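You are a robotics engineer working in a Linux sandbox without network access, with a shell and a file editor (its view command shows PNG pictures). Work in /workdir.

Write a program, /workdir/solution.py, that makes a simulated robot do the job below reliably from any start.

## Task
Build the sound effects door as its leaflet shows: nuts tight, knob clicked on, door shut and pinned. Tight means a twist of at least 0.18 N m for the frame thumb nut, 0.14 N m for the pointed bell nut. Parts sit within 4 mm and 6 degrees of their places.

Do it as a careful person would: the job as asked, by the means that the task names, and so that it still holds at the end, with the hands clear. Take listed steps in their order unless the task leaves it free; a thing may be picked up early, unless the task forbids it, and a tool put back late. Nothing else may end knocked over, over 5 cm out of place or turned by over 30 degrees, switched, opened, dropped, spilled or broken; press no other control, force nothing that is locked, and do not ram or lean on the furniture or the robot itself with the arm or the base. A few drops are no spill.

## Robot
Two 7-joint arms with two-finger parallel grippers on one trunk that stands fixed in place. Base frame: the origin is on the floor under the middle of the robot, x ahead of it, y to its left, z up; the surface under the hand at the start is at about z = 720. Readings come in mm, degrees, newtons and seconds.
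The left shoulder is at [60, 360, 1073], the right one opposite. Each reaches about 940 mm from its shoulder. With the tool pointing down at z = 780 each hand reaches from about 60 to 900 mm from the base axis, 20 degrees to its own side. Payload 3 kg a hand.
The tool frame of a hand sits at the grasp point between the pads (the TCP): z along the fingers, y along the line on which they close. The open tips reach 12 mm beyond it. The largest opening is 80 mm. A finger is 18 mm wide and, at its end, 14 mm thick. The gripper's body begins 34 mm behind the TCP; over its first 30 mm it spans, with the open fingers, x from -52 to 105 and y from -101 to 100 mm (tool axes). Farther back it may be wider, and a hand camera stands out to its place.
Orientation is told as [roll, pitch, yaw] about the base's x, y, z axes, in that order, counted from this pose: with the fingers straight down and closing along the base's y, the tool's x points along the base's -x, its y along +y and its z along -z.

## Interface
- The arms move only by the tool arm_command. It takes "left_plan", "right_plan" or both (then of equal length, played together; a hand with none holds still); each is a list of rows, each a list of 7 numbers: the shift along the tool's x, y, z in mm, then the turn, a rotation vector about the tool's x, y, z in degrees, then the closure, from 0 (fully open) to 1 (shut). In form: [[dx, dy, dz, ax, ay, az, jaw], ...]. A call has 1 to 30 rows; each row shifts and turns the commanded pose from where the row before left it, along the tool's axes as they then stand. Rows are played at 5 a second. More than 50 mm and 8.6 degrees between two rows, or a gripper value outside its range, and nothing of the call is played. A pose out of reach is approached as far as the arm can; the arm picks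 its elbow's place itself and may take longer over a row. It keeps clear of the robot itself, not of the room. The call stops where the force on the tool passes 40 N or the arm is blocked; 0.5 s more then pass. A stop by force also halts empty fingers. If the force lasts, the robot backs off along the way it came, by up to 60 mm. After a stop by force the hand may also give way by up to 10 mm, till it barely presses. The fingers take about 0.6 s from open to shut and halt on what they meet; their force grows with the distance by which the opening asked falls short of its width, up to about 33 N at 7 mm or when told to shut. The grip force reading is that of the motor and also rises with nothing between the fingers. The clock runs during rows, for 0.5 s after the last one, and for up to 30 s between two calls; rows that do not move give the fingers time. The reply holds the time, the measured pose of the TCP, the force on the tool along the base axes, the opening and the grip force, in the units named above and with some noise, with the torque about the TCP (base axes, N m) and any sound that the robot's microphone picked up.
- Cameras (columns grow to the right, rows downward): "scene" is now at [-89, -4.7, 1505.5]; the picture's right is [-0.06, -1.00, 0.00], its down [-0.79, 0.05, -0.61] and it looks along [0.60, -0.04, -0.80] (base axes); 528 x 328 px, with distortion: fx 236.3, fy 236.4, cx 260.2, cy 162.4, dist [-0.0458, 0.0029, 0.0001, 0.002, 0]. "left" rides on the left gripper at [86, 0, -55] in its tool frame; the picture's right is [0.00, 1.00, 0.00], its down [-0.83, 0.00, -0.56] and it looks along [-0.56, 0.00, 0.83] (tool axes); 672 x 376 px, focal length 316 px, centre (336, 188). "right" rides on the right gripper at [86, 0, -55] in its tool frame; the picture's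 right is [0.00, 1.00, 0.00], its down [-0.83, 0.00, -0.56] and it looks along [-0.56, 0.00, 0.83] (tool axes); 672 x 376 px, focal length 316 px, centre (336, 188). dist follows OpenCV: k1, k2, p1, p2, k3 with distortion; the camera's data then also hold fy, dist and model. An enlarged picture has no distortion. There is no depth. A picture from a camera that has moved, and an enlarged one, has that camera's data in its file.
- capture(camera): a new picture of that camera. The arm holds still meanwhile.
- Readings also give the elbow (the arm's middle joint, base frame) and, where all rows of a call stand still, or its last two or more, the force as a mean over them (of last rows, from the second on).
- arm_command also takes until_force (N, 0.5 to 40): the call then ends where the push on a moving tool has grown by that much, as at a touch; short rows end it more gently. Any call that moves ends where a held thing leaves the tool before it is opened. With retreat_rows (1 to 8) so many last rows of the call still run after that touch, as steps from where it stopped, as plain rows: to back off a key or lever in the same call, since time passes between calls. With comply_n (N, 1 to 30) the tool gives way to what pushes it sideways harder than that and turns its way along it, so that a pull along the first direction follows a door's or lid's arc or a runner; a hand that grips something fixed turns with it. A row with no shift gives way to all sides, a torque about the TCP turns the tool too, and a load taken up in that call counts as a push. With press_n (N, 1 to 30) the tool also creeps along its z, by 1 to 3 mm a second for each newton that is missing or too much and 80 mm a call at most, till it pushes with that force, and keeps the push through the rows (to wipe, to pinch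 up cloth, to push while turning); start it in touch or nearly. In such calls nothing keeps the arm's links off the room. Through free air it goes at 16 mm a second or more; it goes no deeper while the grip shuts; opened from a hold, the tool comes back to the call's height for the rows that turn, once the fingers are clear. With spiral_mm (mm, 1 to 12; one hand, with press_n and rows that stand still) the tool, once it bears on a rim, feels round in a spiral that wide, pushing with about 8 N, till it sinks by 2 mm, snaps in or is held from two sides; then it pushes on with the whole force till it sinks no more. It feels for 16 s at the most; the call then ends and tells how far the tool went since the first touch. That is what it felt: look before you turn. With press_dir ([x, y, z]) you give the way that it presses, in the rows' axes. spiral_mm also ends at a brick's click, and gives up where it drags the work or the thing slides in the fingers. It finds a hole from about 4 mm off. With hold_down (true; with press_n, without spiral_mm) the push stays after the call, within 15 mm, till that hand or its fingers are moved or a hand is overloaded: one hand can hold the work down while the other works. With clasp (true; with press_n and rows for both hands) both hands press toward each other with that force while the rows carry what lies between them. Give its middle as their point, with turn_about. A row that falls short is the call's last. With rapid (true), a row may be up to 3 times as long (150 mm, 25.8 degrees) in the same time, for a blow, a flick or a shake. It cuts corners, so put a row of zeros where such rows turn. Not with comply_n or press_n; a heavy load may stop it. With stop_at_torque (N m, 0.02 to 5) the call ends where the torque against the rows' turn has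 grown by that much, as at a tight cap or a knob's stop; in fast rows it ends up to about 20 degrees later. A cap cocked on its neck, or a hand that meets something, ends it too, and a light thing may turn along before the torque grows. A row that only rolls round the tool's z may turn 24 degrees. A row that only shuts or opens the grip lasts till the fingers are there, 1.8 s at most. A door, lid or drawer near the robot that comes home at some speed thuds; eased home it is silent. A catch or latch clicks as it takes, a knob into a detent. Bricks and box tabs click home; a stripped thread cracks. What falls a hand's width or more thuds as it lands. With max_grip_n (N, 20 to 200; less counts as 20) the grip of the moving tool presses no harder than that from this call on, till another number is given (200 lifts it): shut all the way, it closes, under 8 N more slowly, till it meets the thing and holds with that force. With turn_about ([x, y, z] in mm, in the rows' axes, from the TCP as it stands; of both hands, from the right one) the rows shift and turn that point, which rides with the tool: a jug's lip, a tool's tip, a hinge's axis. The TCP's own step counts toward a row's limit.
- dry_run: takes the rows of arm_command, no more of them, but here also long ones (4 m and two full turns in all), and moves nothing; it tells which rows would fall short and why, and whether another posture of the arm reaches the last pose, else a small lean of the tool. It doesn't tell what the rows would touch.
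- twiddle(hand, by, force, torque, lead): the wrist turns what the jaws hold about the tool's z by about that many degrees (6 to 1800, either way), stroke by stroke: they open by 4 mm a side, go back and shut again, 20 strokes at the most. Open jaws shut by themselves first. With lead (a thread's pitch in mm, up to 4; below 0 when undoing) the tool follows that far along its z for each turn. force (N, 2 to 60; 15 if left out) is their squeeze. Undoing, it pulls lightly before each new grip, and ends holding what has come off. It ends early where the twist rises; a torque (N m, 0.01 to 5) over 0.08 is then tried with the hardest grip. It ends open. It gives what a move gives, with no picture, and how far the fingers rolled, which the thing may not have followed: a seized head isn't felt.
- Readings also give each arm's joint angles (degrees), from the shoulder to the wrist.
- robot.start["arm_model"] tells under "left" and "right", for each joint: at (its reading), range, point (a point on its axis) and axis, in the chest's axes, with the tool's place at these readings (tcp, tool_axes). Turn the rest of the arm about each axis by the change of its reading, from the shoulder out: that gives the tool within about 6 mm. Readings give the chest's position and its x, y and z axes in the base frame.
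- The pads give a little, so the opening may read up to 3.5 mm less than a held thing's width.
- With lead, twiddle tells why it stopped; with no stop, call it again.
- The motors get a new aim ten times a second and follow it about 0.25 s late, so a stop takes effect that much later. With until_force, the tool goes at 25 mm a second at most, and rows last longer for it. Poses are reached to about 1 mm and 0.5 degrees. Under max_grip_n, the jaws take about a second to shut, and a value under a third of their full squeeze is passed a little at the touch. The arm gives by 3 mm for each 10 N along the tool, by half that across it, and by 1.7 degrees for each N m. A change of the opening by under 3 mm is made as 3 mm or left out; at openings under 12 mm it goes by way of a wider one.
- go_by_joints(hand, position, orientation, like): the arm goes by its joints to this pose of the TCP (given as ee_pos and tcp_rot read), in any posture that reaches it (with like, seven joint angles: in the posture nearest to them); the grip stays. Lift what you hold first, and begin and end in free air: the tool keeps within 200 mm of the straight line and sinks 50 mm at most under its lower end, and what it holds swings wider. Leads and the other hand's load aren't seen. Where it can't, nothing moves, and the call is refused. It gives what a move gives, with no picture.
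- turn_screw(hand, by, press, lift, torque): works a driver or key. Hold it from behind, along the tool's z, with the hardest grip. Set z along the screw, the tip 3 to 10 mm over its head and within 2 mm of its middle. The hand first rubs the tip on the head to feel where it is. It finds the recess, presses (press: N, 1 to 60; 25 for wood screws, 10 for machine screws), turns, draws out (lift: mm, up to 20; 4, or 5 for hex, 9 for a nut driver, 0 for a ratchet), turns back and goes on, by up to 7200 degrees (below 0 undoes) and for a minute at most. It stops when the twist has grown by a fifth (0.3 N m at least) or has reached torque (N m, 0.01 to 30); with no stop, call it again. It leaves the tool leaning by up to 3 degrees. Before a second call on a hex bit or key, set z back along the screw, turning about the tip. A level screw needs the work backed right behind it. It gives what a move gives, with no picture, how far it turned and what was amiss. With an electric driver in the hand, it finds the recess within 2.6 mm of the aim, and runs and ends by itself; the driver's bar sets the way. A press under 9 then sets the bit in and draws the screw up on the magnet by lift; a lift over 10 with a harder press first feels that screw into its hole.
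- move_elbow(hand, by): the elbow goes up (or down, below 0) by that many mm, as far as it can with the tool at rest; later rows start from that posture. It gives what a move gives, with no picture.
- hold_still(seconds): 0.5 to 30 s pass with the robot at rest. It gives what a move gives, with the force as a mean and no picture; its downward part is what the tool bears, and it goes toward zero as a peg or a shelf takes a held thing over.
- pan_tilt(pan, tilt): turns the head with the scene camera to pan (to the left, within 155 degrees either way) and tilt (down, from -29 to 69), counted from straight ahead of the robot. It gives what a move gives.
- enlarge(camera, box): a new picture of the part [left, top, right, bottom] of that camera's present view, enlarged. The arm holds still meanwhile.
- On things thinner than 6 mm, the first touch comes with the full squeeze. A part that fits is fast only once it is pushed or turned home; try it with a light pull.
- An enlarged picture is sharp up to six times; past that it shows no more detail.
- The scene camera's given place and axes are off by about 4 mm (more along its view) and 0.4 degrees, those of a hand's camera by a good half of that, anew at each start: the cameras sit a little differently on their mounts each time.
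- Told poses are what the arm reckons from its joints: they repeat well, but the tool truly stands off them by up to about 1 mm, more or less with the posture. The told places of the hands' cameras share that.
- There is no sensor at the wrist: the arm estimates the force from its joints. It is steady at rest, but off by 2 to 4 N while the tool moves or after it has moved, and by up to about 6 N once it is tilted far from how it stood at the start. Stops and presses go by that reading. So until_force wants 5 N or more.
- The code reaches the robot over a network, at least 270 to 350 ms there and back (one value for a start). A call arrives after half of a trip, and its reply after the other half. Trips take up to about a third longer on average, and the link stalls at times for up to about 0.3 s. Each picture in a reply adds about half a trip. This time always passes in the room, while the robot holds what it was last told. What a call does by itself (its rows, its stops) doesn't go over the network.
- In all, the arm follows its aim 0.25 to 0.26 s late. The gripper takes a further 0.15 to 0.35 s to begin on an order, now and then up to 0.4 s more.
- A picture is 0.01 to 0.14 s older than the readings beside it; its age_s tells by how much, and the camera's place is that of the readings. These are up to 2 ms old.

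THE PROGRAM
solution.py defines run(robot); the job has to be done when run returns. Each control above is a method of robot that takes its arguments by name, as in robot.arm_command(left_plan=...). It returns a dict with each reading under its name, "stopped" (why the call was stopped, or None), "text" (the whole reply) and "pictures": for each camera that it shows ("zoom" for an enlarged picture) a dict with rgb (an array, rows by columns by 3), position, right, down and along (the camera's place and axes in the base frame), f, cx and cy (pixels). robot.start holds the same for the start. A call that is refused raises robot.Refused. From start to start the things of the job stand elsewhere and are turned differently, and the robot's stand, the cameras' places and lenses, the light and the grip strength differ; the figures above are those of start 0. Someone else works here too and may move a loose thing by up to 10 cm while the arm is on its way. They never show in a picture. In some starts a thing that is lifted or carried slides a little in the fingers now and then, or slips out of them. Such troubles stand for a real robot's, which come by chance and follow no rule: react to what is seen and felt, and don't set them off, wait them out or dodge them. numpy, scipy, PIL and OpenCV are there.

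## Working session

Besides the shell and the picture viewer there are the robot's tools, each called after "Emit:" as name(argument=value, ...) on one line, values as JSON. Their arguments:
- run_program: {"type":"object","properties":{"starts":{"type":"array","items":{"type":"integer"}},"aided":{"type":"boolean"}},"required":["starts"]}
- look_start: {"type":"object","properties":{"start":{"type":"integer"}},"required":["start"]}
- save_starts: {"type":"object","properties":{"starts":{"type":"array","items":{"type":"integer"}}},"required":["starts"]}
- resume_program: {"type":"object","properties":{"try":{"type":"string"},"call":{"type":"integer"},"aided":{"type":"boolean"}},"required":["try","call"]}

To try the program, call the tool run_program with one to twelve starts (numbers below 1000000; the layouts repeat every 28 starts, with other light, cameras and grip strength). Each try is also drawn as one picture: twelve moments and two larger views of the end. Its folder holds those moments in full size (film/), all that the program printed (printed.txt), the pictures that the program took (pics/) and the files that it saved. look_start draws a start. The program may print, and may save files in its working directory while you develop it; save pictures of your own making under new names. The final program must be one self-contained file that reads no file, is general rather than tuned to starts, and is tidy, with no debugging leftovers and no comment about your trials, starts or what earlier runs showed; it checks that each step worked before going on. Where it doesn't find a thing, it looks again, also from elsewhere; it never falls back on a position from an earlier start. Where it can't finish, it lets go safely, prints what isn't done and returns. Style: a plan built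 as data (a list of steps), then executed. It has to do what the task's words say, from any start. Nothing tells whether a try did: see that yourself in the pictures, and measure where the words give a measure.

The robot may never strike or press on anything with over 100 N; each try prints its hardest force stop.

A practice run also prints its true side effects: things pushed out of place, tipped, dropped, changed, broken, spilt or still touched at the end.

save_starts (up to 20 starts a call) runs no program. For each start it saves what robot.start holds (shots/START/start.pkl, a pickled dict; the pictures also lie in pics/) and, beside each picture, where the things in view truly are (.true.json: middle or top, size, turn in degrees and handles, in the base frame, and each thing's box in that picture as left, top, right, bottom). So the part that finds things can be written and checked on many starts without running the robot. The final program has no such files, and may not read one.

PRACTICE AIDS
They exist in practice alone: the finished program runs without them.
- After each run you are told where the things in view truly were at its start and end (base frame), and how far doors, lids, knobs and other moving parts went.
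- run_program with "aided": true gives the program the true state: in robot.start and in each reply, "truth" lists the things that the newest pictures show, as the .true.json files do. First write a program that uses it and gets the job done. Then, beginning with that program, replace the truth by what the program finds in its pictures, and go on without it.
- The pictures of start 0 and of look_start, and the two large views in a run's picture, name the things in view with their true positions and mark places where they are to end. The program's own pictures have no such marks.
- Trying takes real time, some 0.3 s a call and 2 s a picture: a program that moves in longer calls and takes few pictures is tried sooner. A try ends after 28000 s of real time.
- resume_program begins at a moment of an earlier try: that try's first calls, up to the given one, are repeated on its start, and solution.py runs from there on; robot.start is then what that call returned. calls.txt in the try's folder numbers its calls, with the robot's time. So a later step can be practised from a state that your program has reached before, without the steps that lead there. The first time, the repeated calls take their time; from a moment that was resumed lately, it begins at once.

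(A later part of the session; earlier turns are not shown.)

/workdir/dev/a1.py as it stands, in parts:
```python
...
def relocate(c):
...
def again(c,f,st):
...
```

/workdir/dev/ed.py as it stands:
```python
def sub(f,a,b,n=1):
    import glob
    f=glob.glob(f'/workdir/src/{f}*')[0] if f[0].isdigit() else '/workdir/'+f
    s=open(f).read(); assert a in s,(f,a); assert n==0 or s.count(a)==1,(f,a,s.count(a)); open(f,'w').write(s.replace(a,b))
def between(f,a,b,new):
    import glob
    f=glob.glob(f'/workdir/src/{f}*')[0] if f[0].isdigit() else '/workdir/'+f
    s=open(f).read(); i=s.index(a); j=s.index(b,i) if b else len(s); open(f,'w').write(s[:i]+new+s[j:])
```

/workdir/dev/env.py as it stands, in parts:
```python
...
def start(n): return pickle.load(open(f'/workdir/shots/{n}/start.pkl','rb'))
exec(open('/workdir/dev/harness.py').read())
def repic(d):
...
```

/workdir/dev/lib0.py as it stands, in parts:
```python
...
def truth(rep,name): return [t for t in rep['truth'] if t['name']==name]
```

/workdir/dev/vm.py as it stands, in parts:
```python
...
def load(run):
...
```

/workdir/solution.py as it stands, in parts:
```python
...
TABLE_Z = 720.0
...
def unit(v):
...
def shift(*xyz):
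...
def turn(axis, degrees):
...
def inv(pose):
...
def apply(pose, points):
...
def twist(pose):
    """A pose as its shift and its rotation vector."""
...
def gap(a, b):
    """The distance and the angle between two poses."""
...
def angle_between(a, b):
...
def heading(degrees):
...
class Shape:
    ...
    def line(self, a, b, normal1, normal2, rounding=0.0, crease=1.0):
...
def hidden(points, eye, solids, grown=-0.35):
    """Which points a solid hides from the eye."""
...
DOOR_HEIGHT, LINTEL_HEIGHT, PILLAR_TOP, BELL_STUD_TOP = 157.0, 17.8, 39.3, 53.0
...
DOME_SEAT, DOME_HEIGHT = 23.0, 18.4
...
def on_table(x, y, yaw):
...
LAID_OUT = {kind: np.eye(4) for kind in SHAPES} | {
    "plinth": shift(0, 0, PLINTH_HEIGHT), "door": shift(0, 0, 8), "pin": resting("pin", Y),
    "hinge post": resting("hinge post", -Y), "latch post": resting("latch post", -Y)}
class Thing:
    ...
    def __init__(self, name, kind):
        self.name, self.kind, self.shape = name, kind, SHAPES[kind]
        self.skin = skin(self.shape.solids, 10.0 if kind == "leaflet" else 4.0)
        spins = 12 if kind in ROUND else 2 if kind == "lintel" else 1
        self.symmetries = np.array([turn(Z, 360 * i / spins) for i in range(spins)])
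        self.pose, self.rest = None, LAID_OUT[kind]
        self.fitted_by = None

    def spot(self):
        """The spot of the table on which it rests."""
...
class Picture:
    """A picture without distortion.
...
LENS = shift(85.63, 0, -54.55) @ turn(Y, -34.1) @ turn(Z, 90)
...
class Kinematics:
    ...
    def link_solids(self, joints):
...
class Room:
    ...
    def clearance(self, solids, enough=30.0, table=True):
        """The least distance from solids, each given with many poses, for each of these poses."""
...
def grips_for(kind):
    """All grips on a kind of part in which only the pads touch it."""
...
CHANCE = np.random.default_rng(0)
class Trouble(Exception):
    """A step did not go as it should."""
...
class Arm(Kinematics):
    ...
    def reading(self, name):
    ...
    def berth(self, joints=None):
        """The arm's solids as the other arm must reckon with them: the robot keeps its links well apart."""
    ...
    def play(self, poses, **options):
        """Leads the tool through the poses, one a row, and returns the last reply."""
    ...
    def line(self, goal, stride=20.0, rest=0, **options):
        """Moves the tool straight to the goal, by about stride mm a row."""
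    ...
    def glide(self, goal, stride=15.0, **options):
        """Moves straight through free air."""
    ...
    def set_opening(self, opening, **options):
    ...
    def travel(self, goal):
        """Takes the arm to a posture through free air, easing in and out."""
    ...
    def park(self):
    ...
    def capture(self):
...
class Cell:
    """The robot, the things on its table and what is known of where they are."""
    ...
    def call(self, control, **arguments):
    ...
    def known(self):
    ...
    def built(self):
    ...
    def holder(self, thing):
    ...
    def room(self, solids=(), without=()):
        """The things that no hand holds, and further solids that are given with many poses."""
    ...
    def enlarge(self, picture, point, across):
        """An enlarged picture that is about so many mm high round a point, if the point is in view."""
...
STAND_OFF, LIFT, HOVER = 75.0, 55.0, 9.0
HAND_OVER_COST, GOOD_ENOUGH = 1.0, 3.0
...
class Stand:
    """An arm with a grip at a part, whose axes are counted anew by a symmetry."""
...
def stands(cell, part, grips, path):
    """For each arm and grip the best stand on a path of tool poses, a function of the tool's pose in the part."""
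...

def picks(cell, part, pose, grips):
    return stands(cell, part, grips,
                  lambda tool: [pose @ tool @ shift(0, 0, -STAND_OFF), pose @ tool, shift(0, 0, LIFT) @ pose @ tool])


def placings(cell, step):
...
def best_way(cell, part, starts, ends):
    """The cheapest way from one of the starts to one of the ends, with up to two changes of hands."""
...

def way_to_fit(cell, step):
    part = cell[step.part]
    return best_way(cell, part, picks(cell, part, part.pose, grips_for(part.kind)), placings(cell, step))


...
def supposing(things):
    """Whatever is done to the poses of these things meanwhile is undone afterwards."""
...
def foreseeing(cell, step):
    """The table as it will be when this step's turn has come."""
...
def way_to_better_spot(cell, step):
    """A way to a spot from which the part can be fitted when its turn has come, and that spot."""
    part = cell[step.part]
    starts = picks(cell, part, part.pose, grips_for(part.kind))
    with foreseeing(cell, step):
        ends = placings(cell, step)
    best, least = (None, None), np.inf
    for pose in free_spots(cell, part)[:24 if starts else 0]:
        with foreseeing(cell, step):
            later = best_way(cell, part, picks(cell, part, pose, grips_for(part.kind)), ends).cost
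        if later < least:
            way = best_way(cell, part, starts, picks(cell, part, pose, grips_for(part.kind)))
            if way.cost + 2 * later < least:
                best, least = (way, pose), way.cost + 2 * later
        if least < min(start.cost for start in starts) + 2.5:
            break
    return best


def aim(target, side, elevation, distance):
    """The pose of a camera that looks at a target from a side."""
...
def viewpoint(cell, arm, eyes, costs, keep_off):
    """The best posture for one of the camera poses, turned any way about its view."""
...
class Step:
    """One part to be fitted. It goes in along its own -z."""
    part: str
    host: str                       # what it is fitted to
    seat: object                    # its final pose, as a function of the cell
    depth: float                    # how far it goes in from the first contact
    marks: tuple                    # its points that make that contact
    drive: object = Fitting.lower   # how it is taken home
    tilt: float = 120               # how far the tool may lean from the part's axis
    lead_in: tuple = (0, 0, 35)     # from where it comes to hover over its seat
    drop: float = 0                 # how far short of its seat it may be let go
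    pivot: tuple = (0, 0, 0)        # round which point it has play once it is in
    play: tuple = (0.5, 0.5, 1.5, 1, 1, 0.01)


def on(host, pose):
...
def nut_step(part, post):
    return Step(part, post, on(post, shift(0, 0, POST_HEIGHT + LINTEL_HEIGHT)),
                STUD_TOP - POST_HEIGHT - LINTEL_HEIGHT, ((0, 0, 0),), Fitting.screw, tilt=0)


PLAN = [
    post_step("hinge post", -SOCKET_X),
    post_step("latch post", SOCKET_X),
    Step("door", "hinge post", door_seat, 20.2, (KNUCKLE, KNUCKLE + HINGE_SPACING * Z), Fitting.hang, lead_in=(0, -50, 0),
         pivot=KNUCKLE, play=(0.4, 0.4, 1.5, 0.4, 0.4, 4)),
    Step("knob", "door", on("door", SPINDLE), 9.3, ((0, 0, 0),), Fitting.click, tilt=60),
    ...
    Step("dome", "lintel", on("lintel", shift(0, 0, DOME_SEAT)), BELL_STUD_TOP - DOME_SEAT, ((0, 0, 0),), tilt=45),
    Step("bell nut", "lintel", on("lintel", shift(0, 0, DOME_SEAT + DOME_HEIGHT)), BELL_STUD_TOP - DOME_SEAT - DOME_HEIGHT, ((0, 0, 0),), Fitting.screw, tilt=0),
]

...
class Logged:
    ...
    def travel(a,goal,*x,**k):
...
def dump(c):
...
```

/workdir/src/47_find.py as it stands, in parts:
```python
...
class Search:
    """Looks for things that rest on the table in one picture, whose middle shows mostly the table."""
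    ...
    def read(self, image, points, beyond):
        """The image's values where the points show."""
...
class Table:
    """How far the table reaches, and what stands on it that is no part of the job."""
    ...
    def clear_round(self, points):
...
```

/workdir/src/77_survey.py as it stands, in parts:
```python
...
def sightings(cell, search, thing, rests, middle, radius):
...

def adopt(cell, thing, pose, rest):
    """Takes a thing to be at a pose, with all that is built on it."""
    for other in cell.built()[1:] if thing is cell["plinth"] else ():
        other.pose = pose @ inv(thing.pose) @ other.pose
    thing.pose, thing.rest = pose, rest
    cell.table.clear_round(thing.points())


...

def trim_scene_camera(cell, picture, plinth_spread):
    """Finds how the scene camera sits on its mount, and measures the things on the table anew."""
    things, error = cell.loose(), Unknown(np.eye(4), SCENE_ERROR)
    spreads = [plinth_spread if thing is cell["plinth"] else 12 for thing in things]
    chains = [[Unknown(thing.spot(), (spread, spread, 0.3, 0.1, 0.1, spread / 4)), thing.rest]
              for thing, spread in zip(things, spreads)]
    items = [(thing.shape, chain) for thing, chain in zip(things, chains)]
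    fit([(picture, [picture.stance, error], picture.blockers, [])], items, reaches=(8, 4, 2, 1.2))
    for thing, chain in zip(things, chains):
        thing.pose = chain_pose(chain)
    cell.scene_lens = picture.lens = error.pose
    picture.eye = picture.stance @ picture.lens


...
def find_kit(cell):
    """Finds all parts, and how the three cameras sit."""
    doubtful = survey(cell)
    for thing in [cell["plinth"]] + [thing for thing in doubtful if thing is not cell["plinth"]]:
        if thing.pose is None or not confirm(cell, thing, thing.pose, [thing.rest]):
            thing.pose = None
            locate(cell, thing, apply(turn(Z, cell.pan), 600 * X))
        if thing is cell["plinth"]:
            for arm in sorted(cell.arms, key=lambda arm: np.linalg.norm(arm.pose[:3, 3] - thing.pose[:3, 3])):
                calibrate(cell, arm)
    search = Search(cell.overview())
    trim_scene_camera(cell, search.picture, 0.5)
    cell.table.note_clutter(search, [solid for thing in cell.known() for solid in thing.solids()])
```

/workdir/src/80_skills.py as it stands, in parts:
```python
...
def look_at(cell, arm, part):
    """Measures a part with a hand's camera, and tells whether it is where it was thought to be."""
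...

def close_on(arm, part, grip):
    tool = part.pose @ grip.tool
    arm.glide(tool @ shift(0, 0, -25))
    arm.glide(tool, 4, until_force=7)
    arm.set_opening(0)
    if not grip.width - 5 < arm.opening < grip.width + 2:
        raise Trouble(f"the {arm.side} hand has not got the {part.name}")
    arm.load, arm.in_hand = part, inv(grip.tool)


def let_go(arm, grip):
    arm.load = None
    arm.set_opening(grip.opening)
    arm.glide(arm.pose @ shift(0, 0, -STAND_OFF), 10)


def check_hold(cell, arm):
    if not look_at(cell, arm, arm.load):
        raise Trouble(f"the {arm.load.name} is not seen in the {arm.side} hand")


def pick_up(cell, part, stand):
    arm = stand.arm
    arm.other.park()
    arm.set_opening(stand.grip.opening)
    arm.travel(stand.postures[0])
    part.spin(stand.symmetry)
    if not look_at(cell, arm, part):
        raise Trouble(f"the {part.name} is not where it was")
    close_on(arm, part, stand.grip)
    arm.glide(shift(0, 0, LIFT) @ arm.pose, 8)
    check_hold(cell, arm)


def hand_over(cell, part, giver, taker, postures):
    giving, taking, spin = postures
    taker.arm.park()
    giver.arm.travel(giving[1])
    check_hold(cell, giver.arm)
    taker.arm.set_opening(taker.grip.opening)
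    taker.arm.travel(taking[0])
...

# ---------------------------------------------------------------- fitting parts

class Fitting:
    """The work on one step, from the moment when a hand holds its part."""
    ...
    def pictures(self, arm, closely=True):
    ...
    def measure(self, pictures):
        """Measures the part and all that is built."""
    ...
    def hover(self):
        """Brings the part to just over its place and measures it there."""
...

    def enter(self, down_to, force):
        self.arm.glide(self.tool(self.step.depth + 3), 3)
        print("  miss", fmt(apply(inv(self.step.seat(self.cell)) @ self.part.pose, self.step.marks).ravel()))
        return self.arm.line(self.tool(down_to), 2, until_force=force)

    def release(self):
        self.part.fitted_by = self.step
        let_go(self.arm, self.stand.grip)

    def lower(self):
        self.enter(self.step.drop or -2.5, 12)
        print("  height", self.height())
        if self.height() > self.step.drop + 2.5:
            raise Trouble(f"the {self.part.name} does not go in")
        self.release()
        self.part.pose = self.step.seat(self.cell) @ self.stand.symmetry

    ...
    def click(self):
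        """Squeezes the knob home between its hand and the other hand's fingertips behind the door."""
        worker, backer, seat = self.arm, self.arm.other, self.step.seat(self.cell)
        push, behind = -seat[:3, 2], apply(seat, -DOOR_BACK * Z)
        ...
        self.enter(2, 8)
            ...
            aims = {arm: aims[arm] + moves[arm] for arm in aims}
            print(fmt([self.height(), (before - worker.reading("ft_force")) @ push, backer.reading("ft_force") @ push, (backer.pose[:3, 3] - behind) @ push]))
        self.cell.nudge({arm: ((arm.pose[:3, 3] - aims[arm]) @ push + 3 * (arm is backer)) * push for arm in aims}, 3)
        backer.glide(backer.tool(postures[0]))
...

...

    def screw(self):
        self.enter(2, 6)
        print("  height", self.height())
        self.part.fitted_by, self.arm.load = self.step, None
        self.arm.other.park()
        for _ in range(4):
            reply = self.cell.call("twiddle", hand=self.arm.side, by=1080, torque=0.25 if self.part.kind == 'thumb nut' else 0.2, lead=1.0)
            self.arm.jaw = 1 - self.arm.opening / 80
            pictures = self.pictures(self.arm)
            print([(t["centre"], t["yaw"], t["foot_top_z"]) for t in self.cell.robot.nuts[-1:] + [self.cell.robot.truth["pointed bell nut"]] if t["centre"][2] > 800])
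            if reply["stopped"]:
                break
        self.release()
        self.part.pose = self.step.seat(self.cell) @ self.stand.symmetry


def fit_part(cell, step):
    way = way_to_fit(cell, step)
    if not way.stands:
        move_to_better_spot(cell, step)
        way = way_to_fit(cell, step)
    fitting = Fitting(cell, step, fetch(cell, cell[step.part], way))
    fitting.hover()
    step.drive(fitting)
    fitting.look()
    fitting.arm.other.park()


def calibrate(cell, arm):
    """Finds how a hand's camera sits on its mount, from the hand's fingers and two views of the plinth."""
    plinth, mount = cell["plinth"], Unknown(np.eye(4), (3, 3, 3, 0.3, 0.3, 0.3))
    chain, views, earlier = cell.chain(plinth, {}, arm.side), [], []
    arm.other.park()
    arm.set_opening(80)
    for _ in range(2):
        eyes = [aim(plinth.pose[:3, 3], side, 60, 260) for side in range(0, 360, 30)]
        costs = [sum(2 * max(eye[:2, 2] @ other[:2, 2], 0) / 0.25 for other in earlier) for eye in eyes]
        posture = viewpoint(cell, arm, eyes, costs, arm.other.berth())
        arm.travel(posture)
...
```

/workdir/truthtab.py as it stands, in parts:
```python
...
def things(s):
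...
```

```bash
cd /workdir && python3 - <<'E'
exec(open('/workdir/dev/ed.py').read())
sub('30','''        self.fitted_by = None

''','''        self.fitted_by, self.last_seen = None, None

    def lose(self):
        self.last_seen, self.pose, self.fitted_by = self.pose[:3, 3], None, None

''')
between('77','def adopt(','def trim_scene_camera','''def relocate(cell, thing, pose):
    """Takes a thing to be at a pose, with all that is built on it."""
    for other in cell.built()[1:] if thing is cell["plinth"] else ():
        other.pose = pose @ inv(thing.pose) @ other.pose
    thing.pose = pose


def hand_view(cell, point, distance, elevation):
    """A picture of a point by the nearest empty hand that can see it, or None."""
    sides = itertools.product(range(0, 360, 30), (elevation, elevation - 15, elevation - 30))
    eyes = [aim(point, side, lowered, distance) for side, lowered in sides]
    solids = [solid for thing in cell.known() for solid in thing.solids()]
    sights = [(point + 35 * unit(eye[:3, 3] - point))[None] for eye in eyes]
    costs = [1 + eye[2, 2] + 3 * hidden(sight, eye[:3, 3], solids)[0] + CHANCE.uniform(0, 0.2)
             for eye, sight in zip(eyes, sights)]
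    for arm in sorted(cell.arms, key=lambda arm: np.linalg.norm(arm.shoulder - point)):
        posture = None if arm.load else viewpoint(cell, arm, eyes, costs, arm.other.berth(arm.other.parked))
        if posture is not None:
            arm.other.park()
            arm.set_opening(80)
            arm.travel(posture)
            return arm.capture()
    return None


def views(cell, near):
    """Pictures in which to search, each with a circle: first round a place, then farther and from elsewhere."""
    overview = cell.overview()
    yield overview, near, 200
    yield hand_view(cell, near, 400, 85), near, 300
    yield overview, near, 800
    for aside in (40, -40):
        yield cell.overview(aside), 700 * heading(cell.pan + aside), 500
    places = ground(near, 620, 280)
    for place in sorted(places[cell.table.margin(places) > 0], key=lambda place: np.linalg.norm(place - near)):
        yield hand_view(cell, place, 420, 70), place, 300


def confirm(cell, thing, pose, rests):
    """Whether a close look finds the thing about where it seemed to be."""
    points = apply(pose, thing.skin)
    middle, size = points.mean(axis=0), np.ptp(points, axis=0).max()
    with supposing(cell.things.values()):
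        relocate(cell, thing, pose)
        picture = hand_view(cell, middle, 190 + size / 2, 65)
    if picture is None:
        return False
    score, pose, rest = sightings(cell, Search(picture), thing, rests, middle, 25 + size / 5)[0]
    if score > CONFIRMED:
        relocate(cell, thing, pose)
        thing.rest = rest
        cell.table.clear_round(thing.points())
    return score > CONFIRMED


def locate(cell, thing, near):
    """Finds a thing that is not where it was thought to be, beginning near a place."""
    rests, tried = [LAID_OUT[thing.kind]], [np.full(3, np.inf)]
    for picture, middle, radius in views(cell, near * (1, 1, 0) + TABLE_Z * Z):
        for score, pose, _ in sightings(cell, Search(picture), thing, rests, middle, radius)[:3] if picture else ():
            if score > LIKELY and np.linalg.norm(tried - pose[:3, 3], axis=1).min() > 15:
                tried.append(pose[:3, 3])
                if confirm(cell, thing, pose, rests):
                    return
    raise Trouble(f"the {thing.name} is not found")


''')
sub('77','locate(cell, thing, apply(turn(Z, cell.pan), 600 * X))','locate(cell, thing, 600 * heading(cell.pan))')
sub('75','''def way_to_fit(cell, step):
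    part = cell[step.part]
    return best_way(cell, part, picks(cell, part, part.pose, grips_for(part.kind)), placings(cell, step))
''','''def first_stands(cell, part):
    arm = cell.holder(part)
    return [Stand(arm, arm.grip)] if arm else picks(cell, part, part.pose)


def way_to_fit(cell, step):
    part = cell[step.part]
    return best_way(cell, part, first_stands(cell, part), placings(cell, step))
''')
sub('75','''def picks(cell, part, pose, grips):
    return stands(cell, part, grips,''','''def picks(cell, part, pose):
    return stands(cell, part, grips_for(part.kind),''')
sub('75','starts = picks(cell, part, part.pose, grips_for(part.kind))','starts = first_stands(cell, part)')
sub('75','picks(cell, part, pose, grips_for(part.kind))','picks(cell, part, pose)',0)
between('80','def close_on(','# ---------------------------------------------------------------- fitting parts','''def close_on(arm, part, grip):
    tool = part.pose @ grip.tool
    arm.glide(tool @ shift(0, 0, -25))
    stopped = arm.line(tool, 4, until_force=7)["stopped"]
    if not stopped:
        arm.set_opening(0)
    if stopped or not grip.width - 5 < arm.opening < grip.width + 2:
        grip.cost += 1
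        let_go(arm, grip)
        raise Trouble(f"the {arm.side} hand has not got the {part.name}")
    arm.load, arm.grip, arm.in_hand = part, grip, inv(grip.tool)


def let_go(arm, grip):
    arm.load = None
    arm.set_opening(grip.opening)
    arm.glide(arm.pose @ shift(0, 0, -STAND_OFF), 10)


def check_hold(cell, arm):
    if not look_at(cell, arm, arm.load):
        raise Trouble(f"the {arm.load.name} is not seen in the {arm.side} hand")


def check_place(cell, arm, part):
    if not look_at(cell, arm, part):
        part.lose()
        raise Trouble(f"the {part.name} is not where it was")


def pick_up(cell, part, stand):
    arm = stand.arm
    arm.other.park()
    arm.set_opening(stand.grip.opening)
    arm.travel(stand.postures[0])
    part.spin(stand.symmetry)
    check_place(cell, arm, part)
    close_on(arm, part, stand.grip)
    arm.glide(shift(0, 0, LIFT) @ arm.pose, 8)
    check_hold(cell, arm)


def hand_over(cell, part, giver, taker, postures):
    giving, taking, spin = postures
    taker.arm.park()
    giver.arm.travel(giving[1])
    check_hold(cell, giver.arm)
    taker.arm.set_opening(taker.grip.opening)
    taker.arm.travel(taking[0])
    if not look_at(cell, taker.arm, part):
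        raise Trouble(f"the {taker.arm.side} hand does not see the {part.name}")
    close_on(taker.arm, part, taker.grip, spin)
    let_go(giver.arm, giver.grip)
    part.spin(spin)
    giver.arm.park()
    check_hold(cell, taker.arm)


def fetch(cell, part, way):
    """Brings a part into the last hand of a way, and returns that stand."""
    if not cell.holder(part):
        pick_up(cell, part, way.stands[0])
    for giver, taker, postures in zip(way.stands, way.stands[1:], way.meetings):
        hand_over(cell, part, giver, taker, postures)
    return way.stands[-1]


def set_down(cell, part, stand, pose):
    arm, ground = stand.arm, pose @ inv(part.rest)
    arm.other.park()
    arm.travel(stand.postures[2])
    check_hold(cell, arm)
    tool = pose @ stand.symmetry @ inv(arm.in_hand)
    arm.glide(shift(0, 0, 8) @ tool)
    if not arm.line(shift(0, 0, -5) @ tool, 1.5, until_force=5)["stopped"]:
        raise Trouble(f"the {part.name} meets no table")
    part.pose, part.rest = pose @ stand.symmetry, inv(ground) @ pose @ stand.symmetry
    let_go(arm, stand.grip)
    check_place(cell, arm, part)


def move_to_better_spot(cell, step):
    part = cell[step.part]
    way, pose = way_to_better_spot(cell, step)
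    if not way:
        raise Trouble(f"no way is found to bring the {part.name} within reach")
    set_down(cell, part, fetch(cell, part, way), pose)


''')
sub('80','''def close_on(arm, part, grip):
    tool = part.pose @ grip.tool
''','''def close_on(arm, part, grip, spin=np.eye(4)):
    tool = part.pose @ spin @ grip.tool
''')
between('80','    def enter(self','    def release','''    def enter(self, down_to, force):
        self.arm.glide(self.tool(self.step.depth + 3), 3)
        return self.arm.line(self.tool(down_to), 2, until_force=force)

''')
sub('80','''        print("  height", self.height())
        if self.height() > self.step.drop''','''        if self.height() > self.step.drop''')
sub('80','''            print(fmt([self.height(), (before - worker.reading("ft_force")) @ push, backer.reading("ft_force") @ push, (backer.pose[:3, 3] - behind) @ push]))
''','')
between('80','    def screw(self','def calibrate','''    def screw(self):
        """Sets a nut on its stud, takes it anew along the stud's axis and turns it tight."""
        arm, grip = self.arm, self.stand.grip
        self.enter(2, 6)
        height = self.height()
        if height > self.step.depth - 2.5:
            raise Trouble(f"the {self.part.name} does not go onto its stud")
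        self.part.fitted_by, arm.load = self.step, None
        arm.set_opening(grip.opening)
        arm.glide(self.step.seat(self.cell) @ shift(0, 0, height + 1) @ self.stand.symmetry @ grip.tool, 3)
        arm.other.park()
        tight = twiddle_tight(arm, self.step.torque)
        self.release()
        self.part.pose = self.step.seat(self.cell) @ self.stand.symmetry
        if not tight:
            raise Trouble(f"the {self.part.name} does not get tight")

    def carry_out(self):
        self.hover()
        try:
            self.step.drive(self)
        except Trouble:
            if self.arm.load:
                self.arm.line(self.tool(self.step.depth + HOVER), 3)
            raise


def twiddle_tight(arm, torque):
    """Turns a nut till its twist is well over the given torque, and tells whether that came about."""
    for margin in (1.4, 1.4, 1.4, 1.4, 1.2):
        reply = arm.cell.call("twiddle", hand=arm.side, by=1080, torque=margin * torque, lead=1.0)
        arm.jaw = 1 - arm.opening / 80
        if reply["stopped"]:
            return "torque asked for" in reply["stopped"]
    return False


''')
sub('90','''    drop: float = 0 ''','''    torque: float = 0               # the twist (N m) from which it is tight
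    drop: float = 0 ''')
sub('90','Fitting.screw, tilt=0)\n','Fitting.screw, tilt=0, torque=0.18)\n')
sub('90','''    Step("bell nut", "lintel", on("lintel", shift(0, 0, DOME_SEAT + DOME_HEIGHT)), BELL_STUD_TOP - DOME_SEAT - DOME_HEIGHT, ((0, 0, 0),), Fitting.screw, tilt=0),''','''    Step("bell nut", "lintel", on("lintel", shift(0, 0, DOME_SEAT + DOME_HEIGHT)),
         BELL_STUD_TOP - DOME_SEAT - DOME_HEIGHT, ((0, 0, 0),), Fitting.screw, tilt=0, torque=0.14),''')
E
cat > src/95_run.py <<'E'


# ---------------------------------------------------------------- carrying out the plan

TRIES = 6


def bring_within_reach(cell, step):
    """Moves a part to a better spot now if it could not be fitted well from where it lies."""
    with foreseeing(cell, step):
        handy = way_to_fit(cell, step).cost < GOOD_ENOUGH
    if not handy or cell.holder(cell[step.part]):
        move_to_better_spot(cell, step)


def inspect(cell, step, pictures):
    """Checks that a part sits in its place."""
    part = cell[step.part]
    if cell.measure(pictures, [part] + [thing for thing in cell.built() if thing is not part], needed=[part]):
        raise Trouble(f"the {part.name} is not seen in its place")
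    error = inv(step.seat(cell)) @ part.pose
    if np.linalg.norm(apply(error, step.pivot) - step.pivot) > 3 or angle_between(error[:3, 2], Z) > 5:
        part.fitted_by, part.rest = None, inv(on_table(*part.pose[:2, 3], 0)) @ part.pose
        raise Trouble(f"the {part.name} is not home")


def fit_part(cell, step):
    part = cell[step.part]
    if part.fitted_by:
        picture = hand_view(cell, part.points().mean(axis=0), 260, 50)
        return inspect(cell, step, [picture] + cell.enlarge(picture, part.points().mean(axis=0), 120))
    way = way_to_fit(cell, step)
    if not way.stands:
        move_to_better_spot(cell, step)
        way = way_to_fit(cell, step)
    if not way.stands:
        raise Trouble(f"no way is found to fit the {part.name}")
    fitting = Fitting(cell, step, fetch(cell, part, way))
    fitting.carry_out()
    inspect(cell, step, fitting.pictures(fitting.arm) + fitting.pictures(fitting.arm.other, not step.torque))
    fitting.arm.other.park()


def feel_hands(cell):
    """Notes what has slipped out of a hand."""
    for arm in cell.arms:
        if arm.load:
            arm.play([arm.pose] * 5)
            if arm.opening < 1.5:
                arm.load.lose()
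                arm.load = None


def recover(cell, part):
    """Takes the hands away after trouble, and finds the frame and the part again."""
    feel_hands(cell)
    plinth = cell["plinth"]
    if cell.measure([cell.overview()], cell.built(), needed=[plinth]):
        locate(cell, plinth, plinth.pose[:3, 3])
    if part.pose is None:
        locate(cell, part, part.last_seen)


def persist(cell, action, step):
    for attempt in range(TRIES):
        try:
            if attempt:
                recover(cell, cell[step.part])
            return action(cell, step)
        except Trouble as trouble:
            print(f"{step.part}: {trouble}")
    raise Trouble(f"the {step.part} is given up")


def run(robot):
    cell, done = Cell(robot), []
    try:
        find_kit(cell)
        for step in PLAN:
            persist(cell, bring_within_reach, step)
        for step in PLAN:
            persist(cell, fit_part, step)
            done.append(step)
    except Trouble as trouble:
        print(f"Stopping: {trouble}.")
    cell.park()
    left = [step.part for step in PLAN if step not in done]
    print(f"Not done: {', '.join(left)}." if left else "The door is built, shut and pinned.")
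E
python3 - <<'E'
exec(open('/workdir/dev/ed.py').read())
between('80','def fit_part(','def calibrate','') if 'def fit_part(' in open('/workdir/src/80_skills.py').read() else None
s=open('/workdir/src/80_skills.py').read(); i=s.index('def calibrate'); cal=s[i:]; open('/workdir/src/80_skills.py','w').write(s[:i].rstrip()+'\n')
sub('77','def trim_scene_camera',cal.rstrip()+'\n\n\ndef trim_scene_camera')
E
cat > dev/harness.py <<'E'


# ======== development harness
import pickle, time, zlib, base64, os, traceback, builtins
np.set_printoptions(precision=2,suppress=True,linewidth=170)
RESUME=None
LOG=[]; HEAD=[]
def log(*a): LOG.append(' '.join(map(str,a)))
def head(*a): log(*a); HEAD.append(' '.join(map(str,a)))
class Logged:
    def __init__(s,robot,n=0):
        s._r=robot; s.start=robot.start; s.Refused=robot.Refused; s.log=[]; s.n=n; s.truth={}; s.clock=0; s.note(robot.start)
    def note(s,r):
        s.clock=r.get('clock',s.clock)
        if r.get('truth'): s.last_truth=r['truth']
        for t in r.get('truth') or []:
            k=t['name']
            if k=='frame thumb nut':
                s.nuts=[q for q in getattr(s,'nuts',[]) if np.linalg.norm(np.subtract(q['centre'],t['centre']))>20]+[t]
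            s.truth[k]=t
    def __getattr__(s,n):
        if n in('nuts','last_truth'): raise AttributeError(n)
        def f(**kw):
            s.n+=1
            try: r=getattr(s._r,n)(**kw)
            except s._r.Refused as e:
                head(f'  [{s.n}] REFUSED {n}: {e}'); raise
            s.log.append((s.n,n,kw,{k:v for k,v in r.items() if k not in('pictures',)})); s.note(r)
            extra=[l for l in r.get('text','').split('\n') if not l.startswith(('left_','right_','clock','chest','head pan','left joints allow','right joints allow'))]
            if n not in('capture','enlarge') and (extra or r.get('stopped') or 'until_force' in kw):
                h='left' if 'left_plan' in kw or kw.get('hand')=='left' else 'right'
                if extra or r.get('stopped') or np.linalg.norm(r[h+'_ft_force'])>5: log(f'  [{s.n}] {n} {h} F={r[h+"_ft_force"]} z={r[h+"_ee_pos"][2]} w={r[h+"_grip_width"]} stopped={(r.get("stopped") or "").replace("the force on the tool changed by as much as until_force asks","TOUCH")[:110]}',*[e for e in extra if str(r.get('stopped')) not in e])
            return r
        return f
TRUE={'door plinth':'plinth','hinge post':'hinge post','latch post':'latch post','small door':'door','lintel':'lintel','bell dome':'dome','locking pin':'pin','china door knob':'knob','frame thumb nut':'nut','pointed bell nut':'bell nut','slotted door rest':'door rest','door leaflet':'leaflet','pin block':'pin block'}
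def true_poses(things):
    out={}
    for t in things:
        n=TRUE.get(t['name'])
        if n is None: continue
        x,y,z=t['centre']; T=shift(x,y,720)@turn(Z,t['yaw'])
        if n=='nut': n='second nut' if 'first nut' in out else 'first nut'
        if n=='door': T=T@shift(-2.2,11,0)
        out[n]=T@LAID_OUT['thumb nut' if n.endswith('t nut') or n.endswith('d nut') else n]
    return out
def hull_bare(cell):
    from scipy.spatial import Delaunay
    D=Delaunay(np.vstack([t.points()[::10,:2] for t in cell.known()]))
    cell.table=Table.__new__(Table); cell.table.clutter=np.zeros((0,3)); cell.table.margin=lambda p:np.where(D.find_simplex(p[...,:2])>=0,100,0)
def wtxt(w): return '>'.join(f'{s.arm.side[0]}{s.grip.tilt:.0f}'+(f'@{s.grip.tool[2,3]:.0f}' if s.grip.tool[2,3]>40 or s.grip.tool[2,3]<0 else '') for s in (w.stands if w.meetings else w.stands[:1]))+f' {w.cost:.1f}'
THING_KEYS=('shape','skin','symmetries','fitted_by')
def get_state(c):
    return dict(things={n:({k:v for k,v in t.__dict__.items() if k not in THING_KEYS},t.fitted_by and PLAN.index(t.fitted_by)) for n,t in c.things.items()},
                arms=[(a.jaw,a.lens,a.load and a.load.name,a.in_hand,a.grip and a.grip.tool) for a in c.arms],
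                readings={k:v for k,v in c.readings.items() if k not in('pictures','truth','text')},n=c.robot.n,
                table=c.table and (c.table.clutter,c.table.margins),
                extra={k:v for k,v in c.__dict__.items() if k not in('robot','readings','arms','things','table')})
def set_state(c,S):
    for n,(d,k) in S['things'].items(): c[n].__dict__.update(d); c[n].fitted_by=None if k is None else PLAN[k]
    for a,(j,l,n,h,g) in zip(c.arms,S['arms']):
        a.jaw,a.lens,a.load,a.in_hand=j,l,n and c[n],h
        if n: a.grip=min(grips_for(c[n].kind),key=lambda q:np.abs(q.tool-g).sum())
    if S['table']:
        t=c.table=Table.__new__(Table); t.clutter,t.margins=S['table']
        x,y=np.indices(t.CELLS)*t.CELL+t.CORNER[:,None,None]; t.grid=np.dstack([x,y,0*x+TABLE_Z])
    c.__dict__.update(S.get('extra',{}))
def pack(p):
    d={k:v for k,v in p.__dict__.items() if k not in('_smooth','rgb') and not k.startswith('_')}; d['jpg']=cv2.imencode('.jpg',np.uint8(p.rgb),[1,97,cv2.IMWRITE_JPEG_SAMPLING_FACTOR,cv2.IMWRITE_JPEG_SAMPLING_FACTOR_444])[1]; return d
def unpack(d):
    p=Picture.__new__(Picture); p.__dict__.update(d); p.rgb=cv2.imdecode(d['jpg'],1); p._smooth={}; return p
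def fmt(d): return '['+' '.join('%.1f'%x for x in d)+']'
MEAS=[]; STATES={}; FINDS=[]; CELL=[]
def wrap(owner,name):
    def deco(f):
        old=owner[name] if isinstance(owner,dict) else getattr(owner,name)
        new=lambda *a,**k:f(old,*a,**k)
        owner.__setitem__(name,new) if isinstance(owner,dict) else setattr(owner,name,new)
    return deco
def truth_of(c,name):
    k={v:k for k,v in TRUE.items()}.get(name)
    ts=[c.robot.truth[k]] if k in c.robot.truth else getattr(c.robot,'nuts',[])[-2:] if not k else []
    return ' '.join(f"{t['centre']} yaw {t['yaw']} tilt {t.get('tilt')}" for t in ts)
def instrument():
    g=globals(); last={}; packed={}
    @wrap(Cell,'attempt')
    def _(old,c,*a,**k):
        r=old(c,*a,**k); last['all'].append(r[1]); return r
    @wrap(Cell,'measure')
    def _(old,c,pictures,things,*a,**k):
        S=get_state(c); before=[t.pose for t in things]; hb=[c.holder(t) and c.holder(t).in_hand for t in things]; last['all']=[]
        r=old(c,pictures,things,*a,**k); sh=max(last['all'],key=sum)
        MEAS.append(dict(state=S,after=get_state(c),pictures=[pack(p) for p in pictures],things=[t.name for t in things],shares=sh))
        msg=[]
        for t,b,h,s in zip(things,before,hb,sh):
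            d=twist(c.holder(t).in_hand@inv(h)) if h is not None else twist(inv(b)@t.pose)
            if t is things[0] or s<.7 or np.abs(d).max()>1.5 and t.name in('plinth','door'):
                msg.append(f'{t.name}{"*" if h is not None else ""} {s:.2f}'+(' '+fmt(d) if np.abs(d).max()>.95 else ''))
        log(f'  [{c.robot.n}] m{len(MEAS)-1} {pictures[0].camera[0]}{len(pictures)}',' | '.join(msg),'UNSEEN' if r else '')
        return r
    @wrap(g,'sightings')
    def _(old,c,search,t,rests,middle,radius):
        S=get_state(c); r=old(c,search,t,rests,middle,radius); p=search.picture
        if id(p) not in packed: packed[id(p)]=(p,pack(p))
        FINDS.append(dict(state=S,pic=packed[id(p)][1],lens=p.lens,thing=t.name,rests=rests,middle=middle,radius=radius,found=r[:4],truth=getattr(c.robot,'last_truth',None)))
        o=[s for s,P,_ in r if P is not None and (gap(P,r[0][1])[0]>10 or t.kind in('plinth','door','pin') and angle_between(P[:3,0]+P[:3,2],r[0][1][:3,0]+r[0][1][:3,2])>20)]
        log(f'  [{c.robot.n}] f{len(FINDS)-1} {p.camera} {t.name} {r[0][0]:.2f}/{max(o,default=0):.2f}',r[0][1] is not None and fmt(apply(r[0][1],t.skin).mean(axis=0)),truth_of(c,t.name)); return r
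    @wrap(g,'fetch')
    def _(old,c,part,way): log(f'  fetch {part.name} {wtxt(way)}'); return old(c,part,way)
    @wrap(Arm,'travel')
    def _(old,a,goal,*x,**k):
        old(a,goal,*x,**k); cl=a.cell.room().clearance(a.link_solids(a.joints),60)[0]
        if cl<25: log('  links clear',cl.round(),'dev',(a.joints-goal).round())
    @wrap(Fitting,'enter')
    def _(old,f,*a):
        r=old(f,*a); log('  height %.1f'%f.height()); return r
    @wrap(g,'persist')
    def _(old,c,action,st):
        label=action.__name__.split('_')[0]+' '+st.part
        if RESUME and label in RESUME_DONE: return
        mark(c,label); old(c,action,st); DONE.append(label)
        if action is fit_part: log('  seat error',fmt(twist(inv(st.seat(c))@c[st.part].pose)),truth_of(c,st.part))
    @wrap(g,'recover')
    def _(old,c,*a):
        mark(c,f'recover {c.robot.n}'); return old(c,*a)
    @wrap(g,'find_kit')
    def _(old,c):
        CELL.append(c)
        if RESUME: set_state(c,RESUME_STATE); return
        old(c); log('lenses',*[fmt(twist(inv(LENS)@a.lens)) for a in c.arms],fmt(twist(c.scene_lens)),'clutter',len(c.table.clutter))
    g['print']=lambda *a:head(f'[{CELL[0].robot.n}]',*a)
DONE=[]
def mark(c,label):
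    STATES[label]={**get_state(c),'done':list(DONE)}
    if not label.startswith('bring'): log(f'== {label} call {c.robot.n} t={c.robot.clock:.0f} cpu={time.process_time():.0f}')
real_run=run
def run(robot):
    global RESUME_STATE,RESUME_DONE
    instrument(); r=Logged(robot)
    if RESUME:
        S=RESUME_STATE=pickle.loads(zlib.decompress(base64.b64decode(RESUME))); RESUME_DONE=S['done']; DONE.extend(S['done']); r.n=S['n']
        r.start={**S['readings'],**robot.start,'arm_model':S['readings']['arm_model'],'pictures':{'scene':S['scene']}}
    try: real_run(r)
    except Exception: head(traceback.format_exc(-3))
    finally:
        if CELL: mark(CELL[0],'end')
        sc=dict(r.start['pictures']['scene']); sc['rgb']=np.zeros_like(sc['rgb'])
        pickle.dump(dict(meas=MEAS,states=STATES,log=r.log,finds=FINDS,scene=sc),open('dev.pkl','wb'))
        open('log.txt','w').write('\n'.join(LOG)+'\n'); builtins.print('\n'.join(h[:150] for h in HEAD[-6:]))
E
cat > dev/resume.py <<'E'
import sys,pickle,zlib,base64,glob
d=glob.glob(f'/workdir/runs/{sys.argv[1]}*')[0]; D=pickle.load(open(d+'/dev.pkl','rb')); S=D['states'][sys.argv[2]]; S['scene']=D['scene']
if sys.argv[2].startswith('recover'): print('NOTE: resumes at the action; recover is forced'); S['recover']=True
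open('/workdir/solution.py','a').write(f'\nRESUME={base64.b64encode(zlib.compress(pickle.dumps(S)))!r}\n'); print(d.split('/')[-1],'call',S['n'])
E
python3 - <<'E'
exec(open('/workdir/dev/ed.py').read())
sub('dev/harness.py','''        mark(c,label); old(c,action,st); DONE.append(label)
''','''        mark(c,label); first=[RESUME and RESUME_STATE.pop('recover',0)]
        def act(c,st):
            if first.pop() if first else 0: raise Trouble('resumed')
            return action(c,st)
        old(c,act,st); DONE.append(label)
''')
E
cat > build.sh <<'E'
#!/bin/bash
cd /workdir; cat src/*.py > solution.py
if [ "$1" == "dev" ]; then shift; cat dev/harness.py "$@" >> solution.py; fi
python3 -m py_compile solution.py; python3 -m pyflakes solution.py 2>/dev/null | grep -v "redefinition\|imported but" | head
E
./build.sh dev
```

```text
(no output)
```

```bash
cd /workdir && python3 - <<'E'
exec(open('/workdir/dev/ed.py').read())
sub('77','''    spreads = [plinth_spread''','''    error.pose = picture.lens
    spreads = [plinth_spread''')
E
./build.sh dev
```

```text
(no output)
```

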